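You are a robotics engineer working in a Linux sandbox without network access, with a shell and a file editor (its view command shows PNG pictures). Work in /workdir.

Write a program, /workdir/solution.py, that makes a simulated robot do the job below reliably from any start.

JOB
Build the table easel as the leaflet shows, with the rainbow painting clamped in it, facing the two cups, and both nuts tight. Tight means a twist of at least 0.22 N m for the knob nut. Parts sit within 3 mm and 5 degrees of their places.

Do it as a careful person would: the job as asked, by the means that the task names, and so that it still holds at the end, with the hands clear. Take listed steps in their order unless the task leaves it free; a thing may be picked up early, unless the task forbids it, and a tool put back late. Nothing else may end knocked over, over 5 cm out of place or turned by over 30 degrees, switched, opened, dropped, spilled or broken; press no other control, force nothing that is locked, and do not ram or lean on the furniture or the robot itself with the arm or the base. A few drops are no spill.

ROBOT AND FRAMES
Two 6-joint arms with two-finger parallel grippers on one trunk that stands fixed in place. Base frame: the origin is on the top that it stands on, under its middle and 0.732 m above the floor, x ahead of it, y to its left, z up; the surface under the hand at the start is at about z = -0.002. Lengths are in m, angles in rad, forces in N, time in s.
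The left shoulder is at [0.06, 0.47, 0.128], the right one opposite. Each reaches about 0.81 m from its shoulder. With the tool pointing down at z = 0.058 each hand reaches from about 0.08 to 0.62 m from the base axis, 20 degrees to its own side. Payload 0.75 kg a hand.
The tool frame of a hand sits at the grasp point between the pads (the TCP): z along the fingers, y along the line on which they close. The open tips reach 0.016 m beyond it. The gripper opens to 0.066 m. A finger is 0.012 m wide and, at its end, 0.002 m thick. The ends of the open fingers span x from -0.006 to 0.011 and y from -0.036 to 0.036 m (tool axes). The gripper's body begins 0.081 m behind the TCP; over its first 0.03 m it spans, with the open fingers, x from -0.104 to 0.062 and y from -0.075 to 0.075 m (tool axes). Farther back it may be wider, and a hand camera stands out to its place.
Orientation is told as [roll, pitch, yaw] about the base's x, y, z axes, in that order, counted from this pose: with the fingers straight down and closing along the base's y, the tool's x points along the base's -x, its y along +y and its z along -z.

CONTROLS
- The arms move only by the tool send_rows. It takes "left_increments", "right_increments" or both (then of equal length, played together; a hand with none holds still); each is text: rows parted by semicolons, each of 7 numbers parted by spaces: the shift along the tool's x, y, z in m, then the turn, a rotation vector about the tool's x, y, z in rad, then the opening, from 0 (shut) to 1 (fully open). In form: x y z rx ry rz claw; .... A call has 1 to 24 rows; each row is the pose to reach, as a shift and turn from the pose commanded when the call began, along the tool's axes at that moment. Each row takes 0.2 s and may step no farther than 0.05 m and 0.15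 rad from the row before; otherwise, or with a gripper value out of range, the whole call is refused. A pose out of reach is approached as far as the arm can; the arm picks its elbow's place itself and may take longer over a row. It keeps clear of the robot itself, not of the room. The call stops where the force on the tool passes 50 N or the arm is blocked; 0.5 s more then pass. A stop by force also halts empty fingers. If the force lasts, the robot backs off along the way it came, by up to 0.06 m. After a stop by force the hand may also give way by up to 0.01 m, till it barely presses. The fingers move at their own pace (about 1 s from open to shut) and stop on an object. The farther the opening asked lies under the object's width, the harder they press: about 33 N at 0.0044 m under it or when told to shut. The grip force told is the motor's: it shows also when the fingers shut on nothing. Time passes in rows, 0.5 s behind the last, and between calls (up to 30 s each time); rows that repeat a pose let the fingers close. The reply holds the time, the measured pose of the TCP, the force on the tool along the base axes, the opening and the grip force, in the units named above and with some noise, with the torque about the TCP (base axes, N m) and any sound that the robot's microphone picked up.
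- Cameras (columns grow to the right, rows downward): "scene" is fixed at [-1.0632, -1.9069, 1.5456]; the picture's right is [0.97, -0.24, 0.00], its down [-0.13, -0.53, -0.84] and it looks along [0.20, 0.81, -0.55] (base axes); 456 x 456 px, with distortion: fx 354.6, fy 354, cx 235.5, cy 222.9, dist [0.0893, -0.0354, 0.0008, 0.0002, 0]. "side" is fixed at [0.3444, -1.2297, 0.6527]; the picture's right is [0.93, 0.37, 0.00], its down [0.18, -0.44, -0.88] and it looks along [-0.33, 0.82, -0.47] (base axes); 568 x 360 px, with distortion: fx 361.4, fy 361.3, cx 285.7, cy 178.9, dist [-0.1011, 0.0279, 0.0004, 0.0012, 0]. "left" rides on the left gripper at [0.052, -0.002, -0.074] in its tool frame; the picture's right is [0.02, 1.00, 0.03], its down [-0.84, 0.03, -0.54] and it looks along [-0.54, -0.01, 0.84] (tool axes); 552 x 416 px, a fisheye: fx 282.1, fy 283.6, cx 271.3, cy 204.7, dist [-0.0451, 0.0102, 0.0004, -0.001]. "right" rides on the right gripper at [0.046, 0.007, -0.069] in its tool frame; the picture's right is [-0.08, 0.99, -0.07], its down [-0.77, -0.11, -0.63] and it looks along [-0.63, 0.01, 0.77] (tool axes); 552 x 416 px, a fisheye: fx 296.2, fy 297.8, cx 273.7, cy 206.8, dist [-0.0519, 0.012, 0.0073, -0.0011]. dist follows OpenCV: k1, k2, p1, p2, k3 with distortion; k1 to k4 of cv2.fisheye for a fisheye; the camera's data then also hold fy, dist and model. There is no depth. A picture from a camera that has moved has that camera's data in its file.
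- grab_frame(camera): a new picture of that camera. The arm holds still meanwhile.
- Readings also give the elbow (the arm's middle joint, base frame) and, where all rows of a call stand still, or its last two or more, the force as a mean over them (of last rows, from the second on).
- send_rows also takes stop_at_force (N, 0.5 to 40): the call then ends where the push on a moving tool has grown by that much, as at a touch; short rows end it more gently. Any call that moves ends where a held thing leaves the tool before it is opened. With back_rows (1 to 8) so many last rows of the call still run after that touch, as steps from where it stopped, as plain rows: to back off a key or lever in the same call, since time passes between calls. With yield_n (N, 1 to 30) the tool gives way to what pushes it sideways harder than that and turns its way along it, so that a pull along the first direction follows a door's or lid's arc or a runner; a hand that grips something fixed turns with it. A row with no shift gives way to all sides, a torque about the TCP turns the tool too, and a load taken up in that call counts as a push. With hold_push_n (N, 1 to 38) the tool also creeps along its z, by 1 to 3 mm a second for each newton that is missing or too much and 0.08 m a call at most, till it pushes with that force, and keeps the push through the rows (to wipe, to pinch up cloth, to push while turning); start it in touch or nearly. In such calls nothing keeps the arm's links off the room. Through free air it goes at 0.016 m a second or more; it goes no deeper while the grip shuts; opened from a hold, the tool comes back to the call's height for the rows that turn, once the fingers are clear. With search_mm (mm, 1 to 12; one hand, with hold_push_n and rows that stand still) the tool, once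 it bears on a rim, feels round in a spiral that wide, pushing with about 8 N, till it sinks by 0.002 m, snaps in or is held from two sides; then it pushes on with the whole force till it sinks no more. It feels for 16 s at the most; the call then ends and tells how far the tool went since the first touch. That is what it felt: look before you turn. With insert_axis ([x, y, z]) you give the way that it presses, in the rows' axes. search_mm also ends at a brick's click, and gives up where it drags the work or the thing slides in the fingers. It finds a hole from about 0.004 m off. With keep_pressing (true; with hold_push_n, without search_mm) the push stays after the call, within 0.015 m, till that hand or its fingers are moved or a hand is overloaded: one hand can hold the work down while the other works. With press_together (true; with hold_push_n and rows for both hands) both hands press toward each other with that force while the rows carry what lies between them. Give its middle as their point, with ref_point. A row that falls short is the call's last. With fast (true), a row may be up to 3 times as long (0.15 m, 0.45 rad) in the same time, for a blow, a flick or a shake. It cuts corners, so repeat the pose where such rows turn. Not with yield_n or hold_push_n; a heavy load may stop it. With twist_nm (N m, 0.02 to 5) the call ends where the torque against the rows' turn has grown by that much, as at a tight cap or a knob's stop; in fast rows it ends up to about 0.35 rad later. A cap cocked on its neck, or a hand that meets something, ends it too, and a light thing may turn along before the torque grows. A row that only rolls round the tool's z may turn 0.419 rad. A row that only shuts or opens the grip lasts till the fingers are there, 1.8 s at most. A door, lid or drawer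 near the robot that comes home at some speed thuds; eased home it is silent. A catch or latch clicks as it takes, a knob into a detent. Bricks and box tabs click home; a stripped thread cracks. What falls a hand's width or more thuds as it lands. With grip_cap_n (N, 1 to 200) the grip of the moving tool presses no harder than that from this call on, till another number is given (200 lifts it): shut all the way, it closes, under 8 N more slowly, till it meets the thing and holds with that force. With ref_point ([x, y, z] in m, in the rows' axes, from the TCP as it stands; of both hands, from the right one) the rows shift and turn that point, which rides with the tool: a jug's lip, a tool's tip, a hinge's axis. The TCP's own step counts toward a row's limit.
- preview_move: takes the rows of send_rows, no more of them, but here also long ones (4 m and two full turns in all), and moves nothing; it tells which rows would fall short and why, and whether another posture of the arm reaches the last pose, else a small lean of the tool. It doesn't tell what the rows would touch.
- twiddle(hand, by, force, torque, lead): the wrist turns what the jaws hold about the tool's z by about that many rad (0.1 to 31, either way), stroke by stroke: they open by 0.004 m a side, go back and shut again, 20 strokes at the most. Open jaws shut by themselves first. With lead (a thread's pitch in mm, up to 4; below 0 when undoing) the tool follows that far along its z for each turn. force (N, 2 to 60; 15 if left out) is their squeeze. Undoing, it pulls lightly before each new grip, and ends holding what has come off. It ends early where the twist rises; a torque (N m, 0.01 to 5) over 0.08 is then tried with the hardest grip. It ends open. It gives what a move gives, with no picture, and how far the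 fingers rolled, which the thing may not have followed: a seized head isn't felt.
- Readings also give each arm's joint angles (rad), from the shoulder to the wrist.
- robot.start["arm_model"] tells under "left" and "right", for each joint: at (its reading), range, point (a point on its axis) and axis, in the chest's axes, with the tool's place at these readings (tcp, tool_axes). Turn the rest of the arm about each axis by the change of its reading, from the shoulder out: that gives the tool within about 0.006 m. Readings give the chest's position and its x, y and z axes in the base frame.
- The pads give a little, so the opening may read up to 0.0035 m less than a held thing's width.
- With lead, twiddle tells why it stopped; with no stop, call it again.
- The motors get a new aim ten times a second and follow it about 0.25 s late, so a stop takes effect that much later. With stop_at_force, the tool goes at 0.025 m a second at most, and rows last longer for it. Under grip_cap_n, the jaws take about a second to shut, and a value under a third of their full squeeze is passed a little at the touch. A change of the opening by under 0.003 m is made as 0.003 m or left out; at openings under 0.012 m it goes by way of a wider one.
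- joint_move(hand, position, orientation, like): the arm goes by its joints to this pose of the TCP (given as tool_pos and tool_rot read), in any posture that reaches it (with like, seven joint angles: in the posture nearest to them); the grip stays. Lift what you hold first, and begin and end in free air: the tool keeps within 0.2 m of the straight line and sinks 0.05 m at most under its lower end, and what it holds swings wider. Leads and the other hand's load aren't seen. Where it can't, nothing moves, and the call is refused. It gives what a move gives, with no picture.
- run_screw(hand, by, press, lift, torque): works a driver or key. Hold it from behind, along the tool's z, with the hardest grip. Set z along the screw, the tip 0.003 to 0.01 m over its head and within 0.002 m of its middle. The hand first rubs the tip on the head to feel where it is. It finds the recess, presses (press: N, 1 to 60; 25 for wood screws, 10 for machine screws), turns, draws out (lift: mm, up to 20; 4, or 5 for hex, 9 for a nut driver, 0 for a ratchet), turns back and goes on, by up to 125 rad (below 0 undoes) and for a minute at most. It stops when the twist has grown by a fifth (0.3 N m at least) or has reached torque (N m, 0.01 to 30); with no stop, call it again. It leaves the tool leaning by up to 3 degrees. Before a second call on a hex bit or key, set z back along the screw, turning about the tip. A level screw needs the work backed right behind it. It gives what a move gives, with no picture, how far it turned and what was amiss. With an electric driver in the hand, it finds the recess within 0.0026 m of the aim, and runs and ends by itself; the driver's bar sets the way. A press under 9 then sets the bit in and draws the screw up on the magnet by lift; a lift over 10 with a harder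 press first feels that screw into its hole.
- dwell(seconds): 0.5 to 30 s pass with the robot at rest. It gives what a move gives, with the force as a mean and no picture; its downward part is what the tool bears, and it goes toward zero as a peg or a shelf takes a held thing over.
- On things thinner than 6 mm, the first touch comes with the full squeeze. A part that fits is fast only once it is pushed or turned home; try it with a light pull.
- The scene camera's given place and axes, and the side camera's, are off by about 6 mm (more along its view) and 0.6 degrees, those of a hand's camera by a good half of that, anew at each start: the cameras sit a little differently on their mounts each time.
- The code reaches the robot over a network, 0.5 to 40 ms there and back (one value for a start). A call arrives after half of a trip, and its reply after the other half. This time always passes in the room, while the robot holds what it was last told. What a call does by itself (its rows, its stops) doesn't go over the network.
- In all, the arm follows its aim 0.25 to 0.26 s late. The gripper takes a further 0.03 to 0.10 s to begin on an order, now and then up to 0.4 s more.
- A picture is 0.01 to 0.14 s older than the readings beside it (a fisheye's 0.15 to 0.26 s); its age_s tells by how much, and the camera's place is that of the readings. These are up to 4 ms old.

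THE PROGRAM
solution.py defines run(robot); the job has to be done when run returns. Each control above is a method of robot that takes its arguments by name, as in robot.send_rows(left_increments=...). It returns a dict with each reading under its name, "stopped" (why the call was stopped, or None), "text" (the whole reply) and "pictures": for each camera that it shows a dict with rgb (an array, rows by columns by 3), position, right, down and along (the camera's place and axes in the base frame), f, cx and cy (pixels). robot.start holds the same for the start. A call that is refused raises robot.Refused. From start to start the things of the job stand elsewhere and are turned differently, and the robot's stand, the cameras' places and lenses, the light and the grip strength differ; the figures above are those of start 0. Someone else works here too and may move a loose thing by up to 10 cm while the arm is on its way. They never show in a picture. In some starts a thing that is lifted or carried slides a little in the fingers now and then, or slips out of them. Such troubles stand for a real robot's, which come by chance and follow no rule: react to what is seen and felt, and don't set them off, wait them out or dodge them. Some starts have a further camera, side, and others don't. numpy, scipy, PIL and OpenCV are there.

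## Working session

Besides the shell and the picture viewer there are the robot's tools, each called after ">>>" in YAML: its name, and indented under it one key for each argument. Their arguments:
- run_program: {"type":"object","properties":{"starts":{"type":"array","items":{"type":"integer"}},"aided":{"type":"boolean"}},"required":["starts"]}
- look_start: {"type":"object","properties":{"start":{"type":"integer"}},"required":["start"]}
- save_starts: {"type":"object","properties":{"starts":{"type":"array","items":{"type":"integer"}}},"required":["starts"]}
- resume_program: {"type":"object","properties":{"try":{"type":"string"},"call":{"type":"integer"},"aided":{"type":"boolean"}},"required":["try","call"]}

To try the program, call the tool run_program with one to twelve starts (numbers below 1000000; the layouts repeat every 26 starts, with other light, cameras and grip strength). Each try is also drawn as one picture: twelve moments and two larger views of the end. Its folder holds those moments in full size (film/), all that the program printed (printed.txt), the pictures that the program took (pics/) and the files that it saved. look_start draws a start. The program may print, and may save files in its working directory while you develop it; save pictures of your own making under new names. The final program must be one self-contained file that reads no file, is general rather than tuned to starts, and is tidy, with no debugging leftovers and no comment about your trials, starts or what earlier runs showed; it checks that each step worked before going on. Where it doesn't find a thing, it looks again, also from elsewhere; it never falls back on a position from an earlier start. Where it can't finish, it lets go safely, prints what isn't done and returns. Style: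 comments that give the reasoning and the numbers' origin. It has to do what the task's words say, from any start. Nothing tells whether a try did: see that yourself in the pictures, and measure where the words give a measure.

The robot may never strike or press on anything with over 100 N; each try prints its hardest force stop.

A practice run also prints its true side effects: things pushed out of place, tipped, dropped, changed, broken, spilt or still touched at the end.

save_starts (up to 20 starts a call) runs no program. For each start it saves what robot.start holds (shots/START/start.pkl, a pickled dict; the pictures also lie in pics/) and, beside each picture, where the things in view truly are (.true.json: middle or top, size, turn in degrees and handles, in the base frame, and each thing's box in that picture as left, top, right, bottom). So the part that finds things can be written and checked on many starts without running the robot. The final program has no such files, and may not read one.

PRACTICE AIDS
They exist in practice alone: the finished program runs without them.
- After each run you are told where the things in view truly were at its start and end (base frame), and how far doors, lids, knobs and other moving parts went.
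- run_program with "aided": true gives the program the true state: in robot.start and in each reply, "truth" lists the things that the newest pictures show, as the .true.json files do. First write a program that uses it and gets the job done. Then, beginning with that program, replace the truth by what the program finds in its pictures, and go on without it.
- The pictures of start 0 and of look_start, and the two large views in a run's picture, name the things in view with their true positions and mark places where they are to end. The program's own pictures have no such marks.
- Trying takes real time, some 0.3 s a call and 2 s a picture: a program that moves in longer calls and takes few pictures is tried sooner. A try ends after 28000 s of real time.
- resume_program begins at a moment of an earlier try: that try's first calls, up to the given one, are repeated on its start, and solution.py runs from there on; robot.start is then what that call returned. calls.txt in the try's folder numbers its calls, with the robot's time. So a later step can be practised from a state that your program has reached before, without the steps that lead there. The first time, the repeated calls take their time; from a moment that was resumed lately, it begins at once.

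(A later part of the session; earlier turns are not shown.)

```bash
cd /workdir && cat src/m_job.py src/h_arm.py
```

```text
# ----------------------------------------------------------------------------
# The job
# ----------------------------------------------------------------------------

FOOTPRINT = Shape([box(100, (-112, 70), (0, BEAM_TOP))], step=12 * MM)
# Where the beam should stand for both hands to reach every seat (m ahead of the robot), going by the
# grasp planner: with the cups toward the robot, and with the cups away from it.
STANDS = ((-90 * DEG, 0.22, 0.29), (90 * DEG, 0.19, 0.26))
STROKE = 5.4       # rad: the range of the hand's roll, less a margin


class Job(Fitter):

    def __init__(self, robot):
        super().__init__(robot)
        self.steps = leaflet_steps(self.base)
        self.seats = [seat for seats in self.steps.values() for seat in seats]
        self.plan = [("find the parts", self.survey), ("bring the base within reach", self.place_base)]
        for name in self.steps:
            self.plan.append((f"fit the {name}" + "s" * (name in PAIRS), partial(self.complete, name)))
        self.plan += [("check the finished easel", self.last_check), ("clear the hands", self.stand_clear)]

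    def misplacement(self, places):
        """0 for the best place (x, y, yaw) of the base, 1 at the edge of those that will do."""
        x, y, yaw = np.moveaxis(places, -1, 0)
        return np.min([np.linalg.norm([(2 * x - near - far) / (far - near), y / 0.05, wrap(yaw - facing) / (20 * DEG)], axis=0)
                       for facing, near, far in STANDS], 0)

    def base_route(self):
        """Poses through which to slide the base to a good place, past the boards and as few parts as can be."""
        chart, size, base = self.ground.chart, self.belief.size, self.base
        points = np.dstack([chart.grid, np.full(chart.grid.shape[:2], 10 * MM)])
        fixed = np.min([self.ground.clutter] + [body.distance(points) for body in self.belief.fixed], 0)
        fixed -= ndimage.distance_transform_edt(fixed <= 0) * chart.cell
        loose = [part for part in self.parts[1:] if part.known and not part.seat]
        layers = [fixed] + [part.body.distance(points * [1, 1, 0] + part.body.middle * Z) for part in loose]
        rim = FOOTPRINT.points[FOOTPRINT.points[:, 2] == 0] @ [size, size * 1j, 0]
        now = np.r_[base.T[:2, 3], heading(base.T[:3, 0])]

        def along(routes):
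            corners = np.concatenate([np.tile(now, (len(routes), 1, 1)), routes.reshape(-1, 3, 3)], 1)
            return np.concatenate([np.linspace(corners[:, i], corners[:, i + 1], 7, axis=1) for i in range(3)], 1)

        def cost(routes):
            places = along(routes)
            swept = (places[..., :2] @ [1, 1j])[..., None] + rim * np.exp(1j * places[..., 2:])
            cells = np.stack([swept.real, swept.imag], -1)
            gaps = np.array([chart.read(layer, cells).min(2) for layer in layers])
            lack = np.maximum(np.minimum(gaps[:, :, :1] - 2 * MM, 12 * MM) - gaps, 0).max(2)
            length = abs(np.diff(swept, axis=1)).max(2).sum(1)
            return lack[0] / (3 * MM) + (lack[1:] > 0).sum(0) + 2 * self.misplacement(places[:, -1]) ** 2 + 3 * length, lack

        facing, near, far = self.random.choice(STANDS, 1500).T
        ends = np.c_[self.random.uniform(near, far), 0 * near, now[2] + wrap(facing - now[2])]
        shares = np.sort(np.c_[self.random.uniform(size=(len(ends), 3, 2)), np.ones((len(ends), 3, 1))]).transpose(0, 2, 1)
        routes = (now + shares * (ends - now)[:, None]).reshape(-1, 9)
        route = seek(lambda routes: cost(routes)[0], routes, [0.04, 0.04, 0.2] * 2 + [0.02, 0.02, 0.1], self.random)
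        LOG("route", now, route, cost(route[None])[0], cost(route[None])[1].ravel() * 1e3)
        return ([shift(x, y) @ turn(yaw * Z) for x, y, yaw in along(route[None])[0]],
                [part for part, lack in zip(loose, cost(route[None])[1][1:, 0]) if lack > 0])

    def place_base(self):
        """The tops of the uprights are within both hands' reach only with the base near the robot and square to it."""
        for _ in range(12):
            if self.misplacement(np.r_[self.base.T[:2, 3], heading(self.base.T[:3, 0])]) < 1.2:
                return
            route, in_the_way = self.base_route()
            if in_the_way:
                self.inspect(in_the_way[0])
                handling = self.handling(in_the_way[0])
                poses, spots = handling.spots(self.random, [Body(FOOTPRINT, T, 1.3 * self.belief.size) for T in route[::2]])
                self.shift_part(handling, poses, spots + handling.on_table(handling.part.T) + handling.holding)
            else:
                self.slide_base(route)
        raise Trouble("the base can't be brought within reach")

    def slide_base(self, route):
        """Slide the base by a side rail, as far along the route as one grasp allows."""
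        handling = self.handling(self.base)
        costs = np.maximum.accumulate(handling.at(route, [0 * Z]) + handling.slant(route) + handling.holding)
        last = np.isfinite(costs.min((1, 2))).sum() - 1
        if last < 1:
            raise Trouble("no hand can get hold of the base")
        a, grasp = cheapest(costs[last])
        arm = self.arms[a]
        self.take(arm, self.base, grasp)
        hold = inv(route[0]) @ arm.T
        arm.follow(arm.postures(np.array(route[:last + 1]) @ hold)[0], 0.25)
        self.base.kind.rests[0].put(self.base, route[last], 6, 4)
        self.let_go(arm)
        self.inspect(self.base)

    def look_at(self, seat, eyes):
        """Measure a fitted part: at home if it is to be seen there, else along the way in. Tells whether it was seen."""
        part, last = seat.part, max(seat.offset()[0], 0)
        points = Body(part.shape, seat.before(last / 2), self.belief.size).world(part.shape.sparse)
        end_on = [points.mean(0) - seat.way] * 3      # from there it wouldn't show how far in the part is
        picture = self.view(points, 0.09 + part.shape.radius + last / 2, elevation=(3, 65), unlike=eyes[-2:] + end_on)
        eyes.append(picture.eye)
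        self.review(picture, but=[part])
        before, best = self.belief.save(), (0.5, None)
        for back in [seat.thread, last, *np.linspace(0, seat.depth, 3 + int(seat.depth / (12 * MM)))]:
            seat.expect(back)
            quality = self.track(picture, part) or 0
            if quality > best[0]:
                best = quality + 0.08, self.belief.save()
            self.belief.restore(before)
            if quality > 0.65:
                break
        self.belief.restore(best[1] or before)
        LOG("look_at", part.name, round(best[0] - 0.08, 2), np.array(seat.offset()) * [1e3, 1e3, 1 / DEG], TRUE(seat))
        return best[1] is not None

    def check(self, seat):
        """Make sure that a part sits within the 3 mm and 5 degrees allowed, less what the measurement may err."""
        part, eyes, sightings = seat.part, [], 0
        for look in range(4):
            if self.look_at(seat, eyes):
                sightings += 1
                short, across, turned = seat.offset()
                if part.name == "peg" and short > (1 + 0.5 * look) * MM:
                    self.press(seat)
                elif short < seat.thread + 2.4 * MM and across < 2.6 * MM and turned < 4.5 * DEG or part.name == "peg":
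                    seat.checked = True
                    return
            if look == 1:
                self.inspect(self.base)
                self.unsettle()
        if sightings > 1:
            return self.refit(seat)
        part.fall()
        part.seat = seat.part = None
        raise Trouble(f"the {part.name} isn't in its place")

    def refit(self, seat):
        """Take a part that sits askew or short of home, draw it out and put it in again."""
        part, handling = seat.part, self.handling(seat.part)
        costs = handling.at([part.T], [0 * Z])[0] + handling.in_seat(seat)[0] + handling.holding
        if not np.isfinite(costs.min()):
            raise Trouble(f"no hand can get at the {part.name}")
        a, grasp = cheapest(costs)
        arm = self.arms[a]
        self.take(arm, part, grasp)
        arm.glide(seat.before(0) @ inv(part.value), -seat.way, seat.depth + 10 * MM, 8 * MM, push=8 * MM)
        if seat.offset()[0] < seat.depth:
            raise Trouble(f"the {part.name} doesn't come out")
        part.seat = seat.part = None
        self.unsettle()
        self.insert(arm, seat)

    def tighten(self, seat):
        """Run a nut down by five strokes in a light grip; if it gets snug in them, pull it tight in a firm one.

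        The hand's roll tells the twist, less what the joint's own friction shows when it turns empty.
        """
        def tool(up):
            # At this height the tips hold the nut all the way down and still clear the head rail by 5 mm.
            T = pose(TOOL_DOWN, seat.before(14 * MM + up)[:3, 3])
            return T @ turn((-STROKE / 2 - arm.postures(T)[0][5]) * Z)

        def twist(reply):
            return reply[arm.side + "_torque"][2]

        arm = min(self.arms, key=lambda arm: norm(seat.T[:3, 3] - arm.kin.shoulder))
        self.park(arm.other)
        arm.grip(46 * MM)
        self.go(arm, arm.postures(tool(STANDOFF))[0])
        arm.release, empty, snug = arm.opening, [], False
        while seat.thread and (snug or len(empty) < 5):
            seat.strokes += 1
            left = seat.thread - seat.strokes * STROKE / (2 * math.pi) * PITCH * MM
            if left < -2 * seat.thread:
                raise Trouble("the nut doesn't get tight")
            self.review(arm.picture())
            arm.settle(tool(0), -Z, [PAD], 1 * MM)
            empty.append(twist(arm.roll(0.1)))
            if snug or left < -2 * MM:      # a light grip may slip before the twist tells
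                arm.shut()
                # The twist grows by about 0.04 N m a step and is read to 0.025: three readings over 0.27 are no chance.
                twists = np.zeros(0)
                while seat.thread and arm.wish[5] < STROKE / 2:
                    twists = np.append(twists, twist(arm.roll(0.07)) - np.mean(empty))
                    if sum(twists > 0.27) > 2 or twists[-1] > 0.4:
                        seat.thread = 0
                LOG("pull", np.mean(empty), twists, round(arm.width * 1e3, 1), DEV['clock'])
            else:
                arm.shut(6)
                snug = bool(arm.roll(STROKE - 0.1, twist_nm=0.15)["stopped"])
                LOG("stroke", seat.strokes, empty[-1], twist(DEV['reply']), round(arm.q[5], 2), round(arm.width * 1e3, 1), gap(seat.T, arm.T)[:3] * 1e3, TRUE(seat))
            arm.wish = arm.posture
            arm.grip(arm.release)
            arm.straight(moved(arm.T, 15 * MM * Z))
            seat.expect(np.clip(left, 0, seat.thread))
            self.unsettle()
            arm.regain_aim()
            if seat.thread:
                arm.follow([arm.postures(tool(STANDOFF))[0]], 1.1)
        self.let_go(arm)

    def complete(self, name):
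        """Do one step of the leaflet, or what is left of it."""
        seats = self.steps[name]
        for _ in range(40):
            unchecked = [seat for seat in self.seats if seat.part and not seat.checked]
            empty = [seat for seat in self.seats[:self.seats.index(seats[-1]) + 1] if not seat.part]
            slack = [seat for seat in seats if seat.thread]
            if self.base.missed:
                self.inspect(self.base)
            elif unchecked:
                self.check(unchecked[-1])
            elif empty or slack:
                MARK(name)
                if empty:
                    self.insert(*self.fetch([seat for seat in empty if seat.kind is empty[0].kind]))
                else:
                    self.tighten(slack[0])
                    slack[0].checked = bool(slack[0].thread)
                # The pegs sit loosely, and walk outward whenever the frame is handled.
                for seat in self.steps["peg"]:
                    seat.checked &= name in ("peg", "cup")
            else:
                return
        raise Trouble(f"the {name} doesn't stay in its place")

    def last_check(self):
        for seat in self.steps["peg"]:
            self.press(seat)
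        for seat in self.seats[::-1]:
            self.look_at(seat, [])

    def stand_clear(self):
        for arm in self.arms:
            self.park(arm)

    def free_hands(self):
        """After a setback: leave a part that has gone in where it is, and set any other one down."""
        for arm in self.arms:
            part = arm.load
            if part is self.base:
                part.kind.rests[0].put(part, shift(*part.T[:2, 3]) @ turn(heading(part.T[:3, 0]) * Z), 6, 4)
                part.missed = True
            elif part and part.seat:
                self.leave(arm)
            elif part:
                arm.shut()
                self.put_aside(arm)
            if arm.release is not None:
                self.let_go(arm)

    def work(self):
        """Go through the plan. A step that fails is taken up again where it stands, eight times at the most."""
        while self.plan and self.setbacks < 8:
            name, step = self.plan[0]
            try:
                self.free_hands()
                MARK(name)
                step()
                self.plan, self.setbacks = self.plan[1:], 0
            except Trouble as trouble:
                print(f"Setback ({name}): {trouble}.")
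                LOG("TROUBLE", trouble)
                self.setbacks += 1


def run(robot):
    job = Job(robot)
    job.work()
    undone = [name for name, _ in job.plan[:-1]]
    if job.plan:
        job.plan, job.setbacks = job.plan[-1:], 0
        job.work()
    print("Not done: " + ", ".join(undone) + "." if undone else "The easel is built and both nuts are tight.")


# ----------------------------------------------------------------------------
# Driving an arm
# ----------------------------------------------------------------------------

class Trouble(Exception):
    """A step didn't go as meant."""


OPEN = 66 * MM
# How far each joint comes to rest short of its command, in rad: by friction, and by weight
# (a steady part, and a part per m of lever). Fitted to readings against commands.
FRICTION = np.array([5.5, 9, 8.3, 3, 2.5, 7]) / 1000
DROOP = np.array([[0, -10.5, 16, 0, -2, 0], [0, 63, -13, 117, 102, 0]]) / 1000


class Arm(ArmModel):
    """All poses and postures given to an Arm are true ones; it works out what to tell the motors."""

    def __init__(self, robot, belief, side):
        super().__init__(belief, robot.start, side)
        self.robot, self.other, self.load, self.opening = robot, None, None, OPEN
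        self.lead = np.zeros(6)
        self.release = None       # while the fingers are at a part: the opening that frees them
        self.lose_aim()

    def order(self, q):
        return q - self.error(q) - DROOP[0] - DROOP[1] * self.levers(q) + self.lead + self.trim

    def lose_aim(self):
        """Rows count from the last commanded pose, which isn't told: after a stop it is about the measured one."""
        self.wish, self.trim = self.posture, np.zeros(6)
        self.aim, self.aim_known = self.kin.forward(self.q), False

    def regain_aim(self):
        if not self.aim_known:
            self.lose_aim()
            self.aim = self.kin.forward(self.order(self.wish))
            self.call("joint_move", hand=self.side, position=self.aim[:3, 3].tolist(), orientation=to_rpy(self.aim),
                      like=self.kin.to_reading(self.order(self.wish)))
            self.aim_known = True

    def call(self, control, **arguments):
        try:
            reply = getattr(self.robot, control)(**arguments)
        except self.robot.Refused as refusal:
            raise Trouble(f"{control} was refused: {refusal}") from None
        for arm in (self, self.other):
            arm.q, arm.width = arm.kin.from_reading(reply[arm.side + "_joint angles"]), reply[arm.side + "_width"]
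        stopped = reply["stopped"] or "out of reach" * ("out of reach" in reply["text"])
        if stopped:
            self.lose_aim()
        if self.load and self.width < 2 * MM:
            part, self.load = self.load, None
            part.fall()
            raise Trouble(f"the {part.name} slipped out of the {self.side} hand")
        if stopped and not ("twist_nm" in arguments and ("torque grew" in stopped or "left the tool" in stopped)):
            raise Trouble(f"the {self.side} arm was stopped: {stopped}")
        return reply

    def play(self, postures, **options):
        """One row for each posture, or more where a step would be too long for a row."""
        aims = [self.aim]
        for q in postures:
            self.lead, self.wish = np.clip(self.lead + 3 * (q - self.wish), -FRICTION, FRICTION), q
            last, aim = aims[-1], self.kin.forward(self.order(q))
            n = 1 + int(max(norm(gap(last, aim)[:3]) / 0.049, norm(gap(last, aim)[3:]) / 0.148))
            aims += [between(last, aim, (i + 1) / n) for i in range(n)]
        for some in np.array_split(aims[1:], math.ceil(len(aims[1:]) / 21)):
            rows, self.aim = self.rows(some, self.opening), some[-1]
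            self.call("send_rows", **rows, **options)

    def rows(self, aims, opening):
        rows, turned = [], np.zeros(3)
        for T in inv(self.aim) @ aims:
            # Past a half turn, the rotation vector has to go on growing instead of flipping.
            turned = min(rotvec(T), rotvec(T) - 2 * math.pi * unit(rotvec(T)), key=lambda vector: norm(vector - turned))
            rows.append(" ".join(f"{value:.6f}" for value in (*T[:3, 3], *turned, opening / OPEN)))
        return {self.side + "_increments": "; ".join(rows)}

    def allowed(self, q, opening):
        """Will the robot let the hand come here, with 4 mm to spare toward its own foot?"""
        T = self.kin.forward(q - self.error(q))
        if not -0.06 < self.kin.elbow_room(T) < 0:
            return self.kin.elbow_room(T) >= 0
        way = list(self.kin.forward(np.linspace(self.q, q, 9)[1:-1]))
        way += [T, moved(T, 4 * MM * unit(self.kin.shoulder * [1, 1, 0] - T[:3, 3]))]
        return "fall short" not in self.robot.preview_move(**self.rows(way, opening))["text"]

    def follow(self, postures, pace=1.0):
        """Through these postures, easing in and out; a pace of 1 is 0.2 m or 0.65 rad a second."""
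        ends = [self.wish, *postures]
        path = np.vstack([np.linspace(a, b, 2 + int(norm(b - a) / 0.01)) for a, b in zip(ends, ends[1:])])
        T = self.kin.forward(path)
        turns = Rotation.from_matrix(T[1:, :3, :3] @ T[:-1, :3, :3].transpose(0, 2, 1)).magnitude()
        rows = np.r_[0, np.cumsum(np.maximum(np.linalg.norm(np.diff(T[:, :3, 3], axis=0), axis=1) / 0.04, turns / 0.13))]
        count = np.arange(int(rows[-1] / pace) + 3)
        share = np.cumsum(np.minimum(np.minimum(count, count[::-1]) + 1, 3))
        picked = np.array([np.interp(share / share[-1] * rows[-1], rows, joint) for joint in path.T]).T
        # The last row is repeated so that the arm is at rest for a picture, which is 0.26 s old.
        self.play([*picked, picked[-1]])

    def line(self, start, end):
        steps = np.linspace(0, 1, 2 + int(norm(gap(start, end)[:3]) / 0.01 + norm(gap(start, end)[3:]) / 0.1))
        return self.postures(np.array([between(start, end, t) for t in steps]))

    def straight(self, T, pace=0.3):
        postures, margin = self.line(self.root @ self.kin.forward(self.wish), T)
        if margin.min() < -0.03 or abs(np.diff(postures, axis=0)).max() > 1:
            raise Trouble(f"the {self.side} arm can't reach that far")
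        self.follow(postures, pace)

    def grip(self, opening, **options):
        self.opening = min(opening, OPEN)
        self.play([self.wish] * 2, **options)

    def shut(self, force=200):
        self.grip(0, grip_cap_n=force)

    def roll(self, angle, **options):
        """Turn the last joint alone; such rows may be 0.419 rad long."""
        aims = [self.aim @ turn(a * Z) for a in np.linspace(0, angle, 2 + int(abs(angle) / 0.4))[1:]]
        rows, self.aim, self.wish = self.rows(aims, self.opening), aims[-1], self.wish + angle * np.eye(6)[5]
        return self.call("send_rows", **rows, **options)

    def miss(self, T, points, way):
        """How far points of the tool are from where T would put them: across a direction, and along it."""
        off = apply(T, points) - apply(self.T, points)
        return np.linalg.norm(off - np.outer(off @ way, way), axis=1).max(), abs(off @ way).max()

    def settle(self, T, way, points, within):
        """Come to rest at T, arriving along a direction, with these points of the tool that near their line.

        Small corrections vanish in the joints' friction. So the same short approach is repeated, in which
        every joint moves, and its end is corrected by what the last one missed.
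        """
        for attempt in range(10):
            q = self.postures(T)[0]
            for distance in np.array([15, 20, 26, 34]) * MM:
                back = self.postures(moved(T, -distance * way))[0] - q
                back = np.copysign(np.maximum(abs(back), 0.012 + 2 * FRICTION), back)
                if min((apply(T, points) - apply(self.root @ self.kin.forward(q + back), points)) @ way) > 10 * MM:
                    break
            self.play([(self.wish + q + back) / 2] + [q + back * share for share in (1, 1, 0.55, 0.25, 0.08, 0, 0)])
            across, along = self.miss(T, points, way)
            if across < within * (1 + 0.1 * attempt) and along < 2 * MM:
                break
            self.trim = self.trim + (q - self.posture) * max(0.5, 0.9 ** (1 + 2 * attempt))
        LOG("settle", attempt + 1, round(across * 1e3, 1), round(along * 1e3, 1))

    def glide(self, start, way, distance, step, push=5 * MM):
        """Go on along the line from start, correcting sideways after each step. Tells how far along it got.

        The arm is a spring of about 1.5 N a mm, so it stops where its command leads by push.
        """
        sent = gap(start, self.root @ self.kin.forward(self.wish))[:3] @ way
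        while True:
            gone = gap(start, self.T)[:3] @ way
            if gone > distance - 0.6 * MM or sent - gone > push:
                return gone
            self.trim = self.trim + 0.5 * (self.postures(moved(start, way * gone))[0] - self.posture)
            more = np.clip(distance - gone, 1.5 * MM, step if sent - gone < 3 * MM else 2 * MM)
            rows = sent + more * np.linspace(0, 1, 2 + int(more / (3 * MM)))[1:]
            self.play(self.postures(np.array([moved(start, way * row) for row in rows]))[0])
            sent += more
            LOG("  glide", round(sent * 1e3, 1), (gap(start, self.T) * 1e3).round(1), DEV['reply'][self.side + '_contact_force'], level=2)

    def picture(self):
        data = self.robot.grab_frame(camera=self.side)["pictures"][self.side]
        centres, radii = self.other.balls(self.other.posture, self.other.width)
        return Picture(data, self, (centres[0], radii)).locate()

    def above(self, inward, reach=0.25, height=0.29, tilt=0, roll=0):
        """A posture with the hand high and pointing down, turned so many degrees toward the other arm."""
        R = rot(-np.sign(self.kin.shoulder[1]) * inward * DEG * Z)
        T = pose(R @ rot(-tilt * DEG * Y) @ TOOL_DOWN @ rot(roll * DEG * Z), self.kin.shoulder * [1, 1, 0] + R @ [reach, 0, height])
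        return self.kin.solve(T)[0]
```

```bash
cd /workdir && cat src/d_parts.py src/i_space.py src/b_kin.py
```

```text
# ----------------------------------------------------------------------------
# The kit and the gripper. Sizes in mm, measured in close-up pictures; the whole
# kit is scaled by one factor that is estimated along with everything else.
# Easel axes: x along the rails, the cups toward -y, z up.
# ----------------------------------------------------------------------------

POSTS = (-62, 62)          # the uprights' places along every rail
BEAM_TOP, SOCKET_FLOOR = 36, 6
SHOULDER, STUD_TIP, PEG_HOLE = 225, 254, 69      # along an upright, from its foot
THREAD, PITCH = 7, 1       # a nut slips on till it is this far from home, and is turned the rest of the way
RECESSES, RECESS_FLOOR, TRAY_TOP = ((-40, -78), (40, -78)), 6, 14


def slots(half_x, half_y, z):
    return [box((x - half_x, x + half_x), half_y, z) for x in POSTS]


def tapered(rings, stuff):
    """A bar along z through rings of (z, half width in x, half width in y)."""
    return Solid([(a * x, b * y, z) for z, x, y in rings for a in (-1, 1) for b in (-1, 1)], stuff)


BASE = Shape([box(100, 30, (0, BEAM_TOP), WOOD), box(78.5, (-108, -30), (0, TRAY_TOP), WOOD),
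              box((-100, -78.5), (-112, 70), (0, 20), WOOD), box((78.5, 100), (-112, 70), (0, 20), WOOD)],
             slots(10.4, 7.4, (SOCKET_FLOOR, BEAM_TOP))
             + [rod((x, y, 0), [(RECESS_FLOOR, 19), (TRAY_TOP, 19)], sides=32) for x, y in RECESSES])
UPRIGHT = Shape([tapered([(0, 8, 5), (2, 10, 7), (SHOULDER - 5, 10, 7), (SHOULDER, 7, 4.5)], WOOD),
                 rod(0, [(SHOULDER, 2.9), (STUD_TIP - 3, 2.9), (STUD_TIP, 0.8)], STEEL)],
                [rod((0, 0, PEG_HOLE), [(-10, 3), (10, 3)], axis=0)])
FOOT_RAIL = Shape([box(84, 16, 8, BROWN)], slots(10.9, 7.9, 8))
PEG = Shape([rod(0, [(-24, 8), (0, 8)], BROWN), rod(0, [(0, 2.4), (17, 2.4), (19, 1.3)], YELLOW)])
LEDGE = Shape([box(84, (-11, 14), (0, 32), WOOD), box(84, (-40, -11), (0, 14), WOOD),
               box(84, (-40, -29), (14, 21), WOOD)], slots(10.5, 7.5, (0, 32)))
PAINTING = Shape([box(63.5, 7.8, 51, BLACK), box(63.5, (7.8, 8), 51, PALE), box(63.5, (-8, -7.8), (34, 51), BLACK)]
                 + [box(x, (-8, -7.8), (-51, 34), hue)
                    for x, hue in (((-63.5, -21), YELLOW), ((-21, 25), RED), ((25, 63.5), BLUE))])
CLAMP_BAR = Shape([box(84, (-40, 14), (0, 12), RED), box(48, (-40, -32), (-10, 0), RED)], slots(11, 8, (0, 12)))
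HEAD_RAIL = Shape([box(80, 13, 6, WOOD)], [rod((x, 0, 0), [(-6, 4), (6, 4)]) for x in POSTS])
NUT = Shape([rod(0, [(-3, 15.1), (7, 15.1)], BLACK, sides=36), rod(0, [(-7, 6.5), (-3, 6.5)], BLACK)],
            [rod(0, [(-7, 3.2), (7, 3.2)])])
CUP = Shape([rod(0, [(0, 18), (29, 18)], MIRROR, sides=36), rod(0, [(29, 18), (30, 18)], STEEL, sides=36)],
            [rod(0, [(2, 16.9), (30, 16.9)], sides=36)])

# The leaflet leans back by 30 degrees from its front edge and shows drawings in four columns and three rows.
LEAFLET = Shape([Solid([(x, y, z) for x in (-212, 212) for y, z in ((0, 0), (152, 268), (162, 268), (196, 0))], PALE)])
DRAWING_COLUMNS, DRAWING_HEIGHTS = np.array([-150, -50, 50, 150]) * MM, np.array([42, 116, 181]) * MM

# A finger as rings of (z, x from, x to, y from, y to) in tool axes, y counted from its pad.
FINGER = np.array([(16, -1, 10.5, -0.5, 2), (-20, -14.5, 17, 3, 18), (-45, -24, 28, 5, 28),
                   (-73, -30, 24, 7, 31)]) * MM
FINGER_EDGES = np.array([[(10, 0, 15.3), (-0.5, 0, 15.3)], [(-0.5, 0, 15.3), (-26.2, 7.1, -55)],
                         [(19.6, 21.5, -34), (10, -0.3, 15.3)]]) * MM    # its outline as its camera sees it
PAD = np.array([4, 0, 9]) * MM       # the fingers toe in, so they touch near their tips
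TIP = np.array([4.5, 0, 16]) * MM

# The same and the rest of the hand as balls (x, y, z, radius), for keeping clear of things.
FINGER_BALLS = np.array([(0.5, 1.3, 14.5, 1.5), (8.5, 1.3, 14.5, 1.5), (-1, 3, 9, 2.6), (8.5, 3, 9, 2.6),
                         (-3, 5, 2, 4), (8, 5, 2, 4), (-6, 8, -8, 6), (8.5, 8, -8, 6), (-9, 11, -20, 8.5),
                         (9, 11, -20, 8.5), (-13, 15, -36, 11.5), (12, 15, -36, 11.5),
                         (-13, 19, -56, 14), (13, 19, -56, 14)]) * MM
HAND_BALLS = np.array([(x, y, -86, 16) for x in (-9, 9) for y in np.linspace(-64, 64, 8)]
                      + [(0, 0, -116, 26), (0, 0, -150, 32), (0, 0, -188, 37), (-34, 0, -100, 16),
                         (-42, 0, -124, 18), (-68, 0, -122, 20), (32, 0, -85, 7)]
                      + [(x, y, z, 15) for x, z in ((-76, -116), (-98, -109), (-102, -127)) for y in (-11, 11)]) * MM


# ----------------------------------------------------------------------------
# Keeping clear of things
# ----------------------------------------------------------------------------

# The robot's own fixed parts and the wall behind the table, measured in the pictures (mm).
ARM_PLATE = Shape([box((-115, 108), 110, (0, 20))], step=1)
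ARM_COLUMN = Shape([rod(0, [(0, 80), (165, 70)], sides=12)], step=1)
MAST = Shape([rod(0, [(0, 58), (135, 45)], sides=12), rod((-10, 0, 0), [(135, 35), (900, 35)], sides=12)], step=1)
WALL = Shape([box((790, 900), 1000, (0, 900))], step=1)
BOARD_TOP = 20 * MM       # the boards and stands that the parts come on are no higher


class Space:
    """What one arm has to keep clear of, as things stand now."""

    FAR = 0.04       # greater distances aren't worked out

    def __init__(self, arm, ground, but=(), other_arm=True):
        self.arm, self.ground = arm, ground
        self.bodies = arm.belief.bodies(but=[arm.load, *but])
        self.other = arm.other.balls(arm.other.posture, arm.other.width) if other_arm else None
        self.load = np.zeros((0, 3))
        if arm.load and arm.load not in but:
            self.load = apply(arm.load.value, arm.load.shape.sparse * arm.belief.size)

    def clearance(self, postures, width=None, reaching_in=False):
        """The least gap for each posture. Fingers that reach in for a part may come down beside or over its board."""
        centres, radii = self.arm.balls(postures, self.arm.width if width is None else width)
        T = self.arm.root @ self.arm.kin.forward(np.atleast_2d(postures))
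        centres = np.concatenate([self.load @ T[:, :3, :3].transpose(0, 2, 1) + T[:, None, :3, 3], centres], 1)
        radii = np.r_[np.zeros(len(self.load)), radii]
        small = len(self.load) + 2 * len(FINGER_BALLS)
        radii[small:] += 3 * MM       # the hand's body and the links are known less well than the fingers
        gaps = np.hypot(np.maximum(centres[..., 2] - BOARD_TOP, 0), self.ground.clutter_at(centres))
        if reaching_in:
            gaps[:, :small] = 1
        gaps = np.minimum(gaps, centres[..., 2])
        for body in self.bodies:
            local = body.local(centres)
            near = np.maximum(body.shape.low - local, local - body.shape.high).max(2) < radii + self.FAR
            if body.shape is ARM_COLUMN:
                near[:, -8:] = False       # the upper arm is joined to it
            if near.any():
                gaps[near] = np.minimum(gaps[near], body.shape.distance(local[near]) * body.size)
        if self.other:
            apart = cdist(centres.reshape(-1, 3), self.other[0][0]) - self.other[1] - 10 * MM
            gaps = np.minimum(gaps, apart.min(1).reshape(gaps.shape))
        gaps = np.minimum((gaps - radii).min(1), self.FAR)
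        return gaps if reaching_in else np.minimum(gaps, 20 * MM + self.arm.kin.elbow_room(T) / 4)

    def path(self, start, end, margin, random):
        """Postures that lead from start to end, or None: two trees of clear moves are grown till they meet."""
        at_ends = self.clearance([start, end]) - 1 * MM

        def toward(a, b):
            """The farthest posture to which the straight way from a to b is clear."""
            postures = np.linspace(a, b, 2 + int(travel(a, b) / 0.008))
            # Near ends that are tight, the margin may build up gradually.
            need = np.minimum(at_ends[0] + 0.1 * travel(start, postures), at_ends[1] + 0.1 * travel(end, postures))
            for k in range(0, len(postures), 30):
                blocked = self.clearance(postures[k:k + 30]) < np.minimum(need[k:k + 30], margin)
                if blocked.any():
                    return postures[int(0.8 * (k + blocked.argmax()))]
            return b

        if toward(start, end) is end:
            return [end]
        # The trees grow toward postures above the straight way, and toward any near its ends.
        n, kin = 400, self.arm.kin
        raised = kin.forward(start + np.clip(random.uniform(-0.5, 1.5, (n, 1)), 0, 1) * (end - start))
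        inward = unit((kin.shoulder - raised[:, :3, 3]) * [1, 1, 0])
        raised[:, :3, 3] += random.uniform(0, 0.3, (n, 1)) * Z + random.uniform(0, 0.2, (n, 1)) * inward
        near = kin.forward(random.choice([start, end], n) + random.normal(size=(n, 6)) * random.uniform(0.03, 0.5, (n, 1)))
        goals, reach = kin.solve(np.stack([raised, near], 1).reshape(-1, 4, 4))
        trees = [[[start]], [[end]]]      # each branch is the whole way from its root
        for i, goal in enumerate(goals[reach > 0.03]):
            ways = [None, None]
            for side in (i % 2, 1 - i % 2):
                branch = trees[side][travel(np.array([way[-1] for way in trees[side]]), goal).argmin()]
                goal = toward(branch[-1], goal)
                ways[side] = branch + [goal]
                if travel(branch[-1], goal) < 0.015:
                    break
                trees[side].append(ways[side])
            if all(ways) and ways[0][-1] is ways[1][-1]:
                corners, direct = ways[0] + ways[1][-2::-1], [0]
                while direct[-1] < len(corners) - 1:
                    ahead = range(len(corners) - 1, direct[-1] + 1, -1)
                    direct.append(next((k for k in ahead if toward(corners[direct[-1]], corners[k]) is corners[k]), direct[-1] + 1))
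                return [corners[k] for k in direct[1:]]
        return None

    def viewpoints(self, points, distance, random, elevation=(25, 85), unlike=()):
        """Postures from which the hand's camera sees these points, best first; unlike lists eyes to differ from."""
        arm, target, n = self.arm, points.mean(0), 4000
        up, round_ = random.uniform(*elevation, n) * DEG, random.uniform(-math.pi, math.pi, n)
        back = np.c_[np.cos(up) * np.cos(round_), np.cos(up) * np.sin(round_), np.sin(up)]
        far = distance * random.uniform(1, 1.6, n)
        right = unit(np.cross(back, random.normal(size=(n, 3))))
        camera = np.tile(np.eye(4), (n, 1, 1))
        camera[:, :3] = np.stack([right, np.cross(right, back), -back, target + far[:, None] * back], 2)
        # The fingers fill the picture's middle; the open view lies 17 degrees off it.
        postures, margin = arm.postures(camera @ turn(-17 * DEG * X) @ inv(arm.mount))
        cost = far / distance + 0.5 * travel(arm.posture, postures)
        for eye in unlike:
            cost += (back @ unit(eye - target)) ** 4
        k = np.flatnonzero(margin > 0.08)
        k = k[np.argsort(cost[k])[:500]]
        k = k[self.clearance(postures[k], OPEN) > 20 * MM][:40] if len(k) else k
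        for i in k:
            eye = camera[i, :3, 3]
            rays, depth = unit(points - eye), np.linalg.norm(points - eye, axis=1)
            seen = cast(self.bodies, eye, rays)[0] > depth - 4 * MM
            if self.other:
                to = self.other[0][0] - eye
                along = np.clip(rays @ to.T, 0, depth[:, None])
                seen &= (np.linalg.norm(to - along[..., None] * rays[:, None], axis=2) > self.other[1] + 2 * MM).all(1)
            cost[i] -= 4 * seen.mean()
        return postures[k[np.argsort(cost[k])]]


def travel(a, b):
    """Roughly how far the hand's parts go between two postures: each joint's turn times its lever in m."""
    return np.linalg.norm((b - a) * [0.5, 0.5, 0.4, 0.2, 0.25, 0.13], axis=-1)


# ----------------------------------------------------------------------------
# Kinematics
# ----------------------------------------------------------------------------

class Kinematics:
    """Closed-form model of one arm, measured off robot.start["arm_model"].

    Angles q are the six true joints, all counted as on the right arm (the left
    is its mirror image): waist, shoulder, elbow, forearm roll, wrist pitch, roll.
    """

    JOINTS = [0, 1, 3, 4, 5, 6]          # the third of the seven readings is rigid

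    def __init__(self, model, chest):
        point, axis = np.array(model["point"]), np.array(model["axis"])
        mirror = np.sign(axis[0, 2])
        self.sign = np.array([mirror, 1, 1, mirror, 1, mirror])
        self.shoulder = point[1] + chest
        upper, fore = point[3] - point[1], point[5] - point[3]
        self.upper, self.fore = norm(upper), norm(fore)
        self.hand = norm(model["tcp"] - point[5])
        self.low, self.high = np.array(model["range"])[self.JOINTS].T
        q = self.from_reading(model["at"])
        out = np.array([math.cos(q[0]), math.sin(q[0]), 0])
        self.bend = math.atan2(upper @ out, upper[2]) - q[1]    # the upper arm is cranked

    def from_reading(self, angles):
        return np.array(angles)[self.JOINTS] * self.sign

    def to_reading(self, q):
        return np.insert(q * self.sign, 2, 0.0).tolist()

    def chain(self, q):
        """Tool pose, elbow, wrist and the six axes, for one posture or a stack of them."""
        def about(axis, angle):
            return rots(np.multiply.outer(angle, axis))

        q = np.asarray(q).T
        waist = about(Z, q[0])
        elbow = self.shoulder + waist @ about(Y, q[1] + self.bend) @ Z * self.upper
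        fore = waist @ about(Y, q[1] + q[2])
        wrist = elbow + fore @ Z * self.fore
        rolled = fore @ about(Z, q[3])
        R = rolled @ about(Y, q[4]) @ about(Z, q[5])
        T = np.zeros(R.shape[:-2] + (4, 4))
        T[..., :3, :3], T[..., :3, 3], T[..., 3, 3] = R, wrist + R @ Z * self.hand, 1
        return T, elbow, wrist, [waist @ Z, waist @ Y, waist @ Y, fore @ Z, rolled @ Y, R @ Z]

    def forward(self, q):
        return self.chain(q)[0]

    def joint_twists(self, q):
        """6 x 6: what a small turn of each joint does, as a twist about the origin."""
        _, elbow, wrist, axes = self.chain(q)
        points = [self.shoulder, self.shoulder, elbow, wrist, wrist, wrist]
        return np.c_[np.cross(points, axes), axes].T

    def elbow_room(self, T):
        """Below zero where the robot may refuse to bring the hand this near to its own foot (mapped with preview_move)."""
        return np.linalg.norm(T[..., :3, 3] - 0.08 * T[..., :3, 2] - self.shoulder + 0.09 * Z, axis=-1) - 0.215

    def solve(self, T):
        """Joint angles (elbow up, wrist bent forward) for one pose or a stack of them, and the margin
        in rad to the nearest limit; the margin is below zero out of reach."""
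        R = T[..., :3, :3]
        w = T[..., :3, 3] - self.hand * R[..., 2] - self.shoulder
        waist = np.arctan2(w[..., 1], w[..., 0])
        out = np.hypot(w[..., 0], w[..., 1])
        cosine = (out ** 2 + w[..., 2] ** 2 - self.upper ** 2 - self.fore ** 2) / (2 * self.upper * self.fore)
        fold = np.arccos(np.clip(cosine, -1, 1))
        lean = np.arctan2(out, w[..., 2]) - np.arctan2(self.fore * np.sin(fold), self.upper + self.fore * np.cos(fold))
        cw, sw, cf, sf = np.cos(waist), np.sin(waist), np.cos(lean + fold), np.sin(lean + fold)
        fore = np.stack([np.stack([cw * cf, sw * cf, -sf], -1), np.stack([-sw, cw, 0 * sw], -1),
                         np.stack([cw * sf, sw * sf, cf], -1)], -2)
        W = fore @ R
        q = np.stack([waist, lean - self.bend, fold + self.bend, np.arctan2(W[..., 1, 2], W[..., 0, 2]),
                      np.arccos(np.clip(W[..., 2, 2], -1, 1)), np.arctan2(W[..., 2, 1], -W[..., 2, 0])], -1)
        margin = np.minimum(q - self.low, self.high - q).min(-1)
        # With the arm or the wrist nearly straight, small moves need large joint turns: limits too.
        margin = np.minimum(margin, (q[..., 4] - 0.15) / 2)
        return q, np.minimum(margin, np.where(cosine < 1, (fold - 0.15) / 2, 0.925 - cosine))
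```

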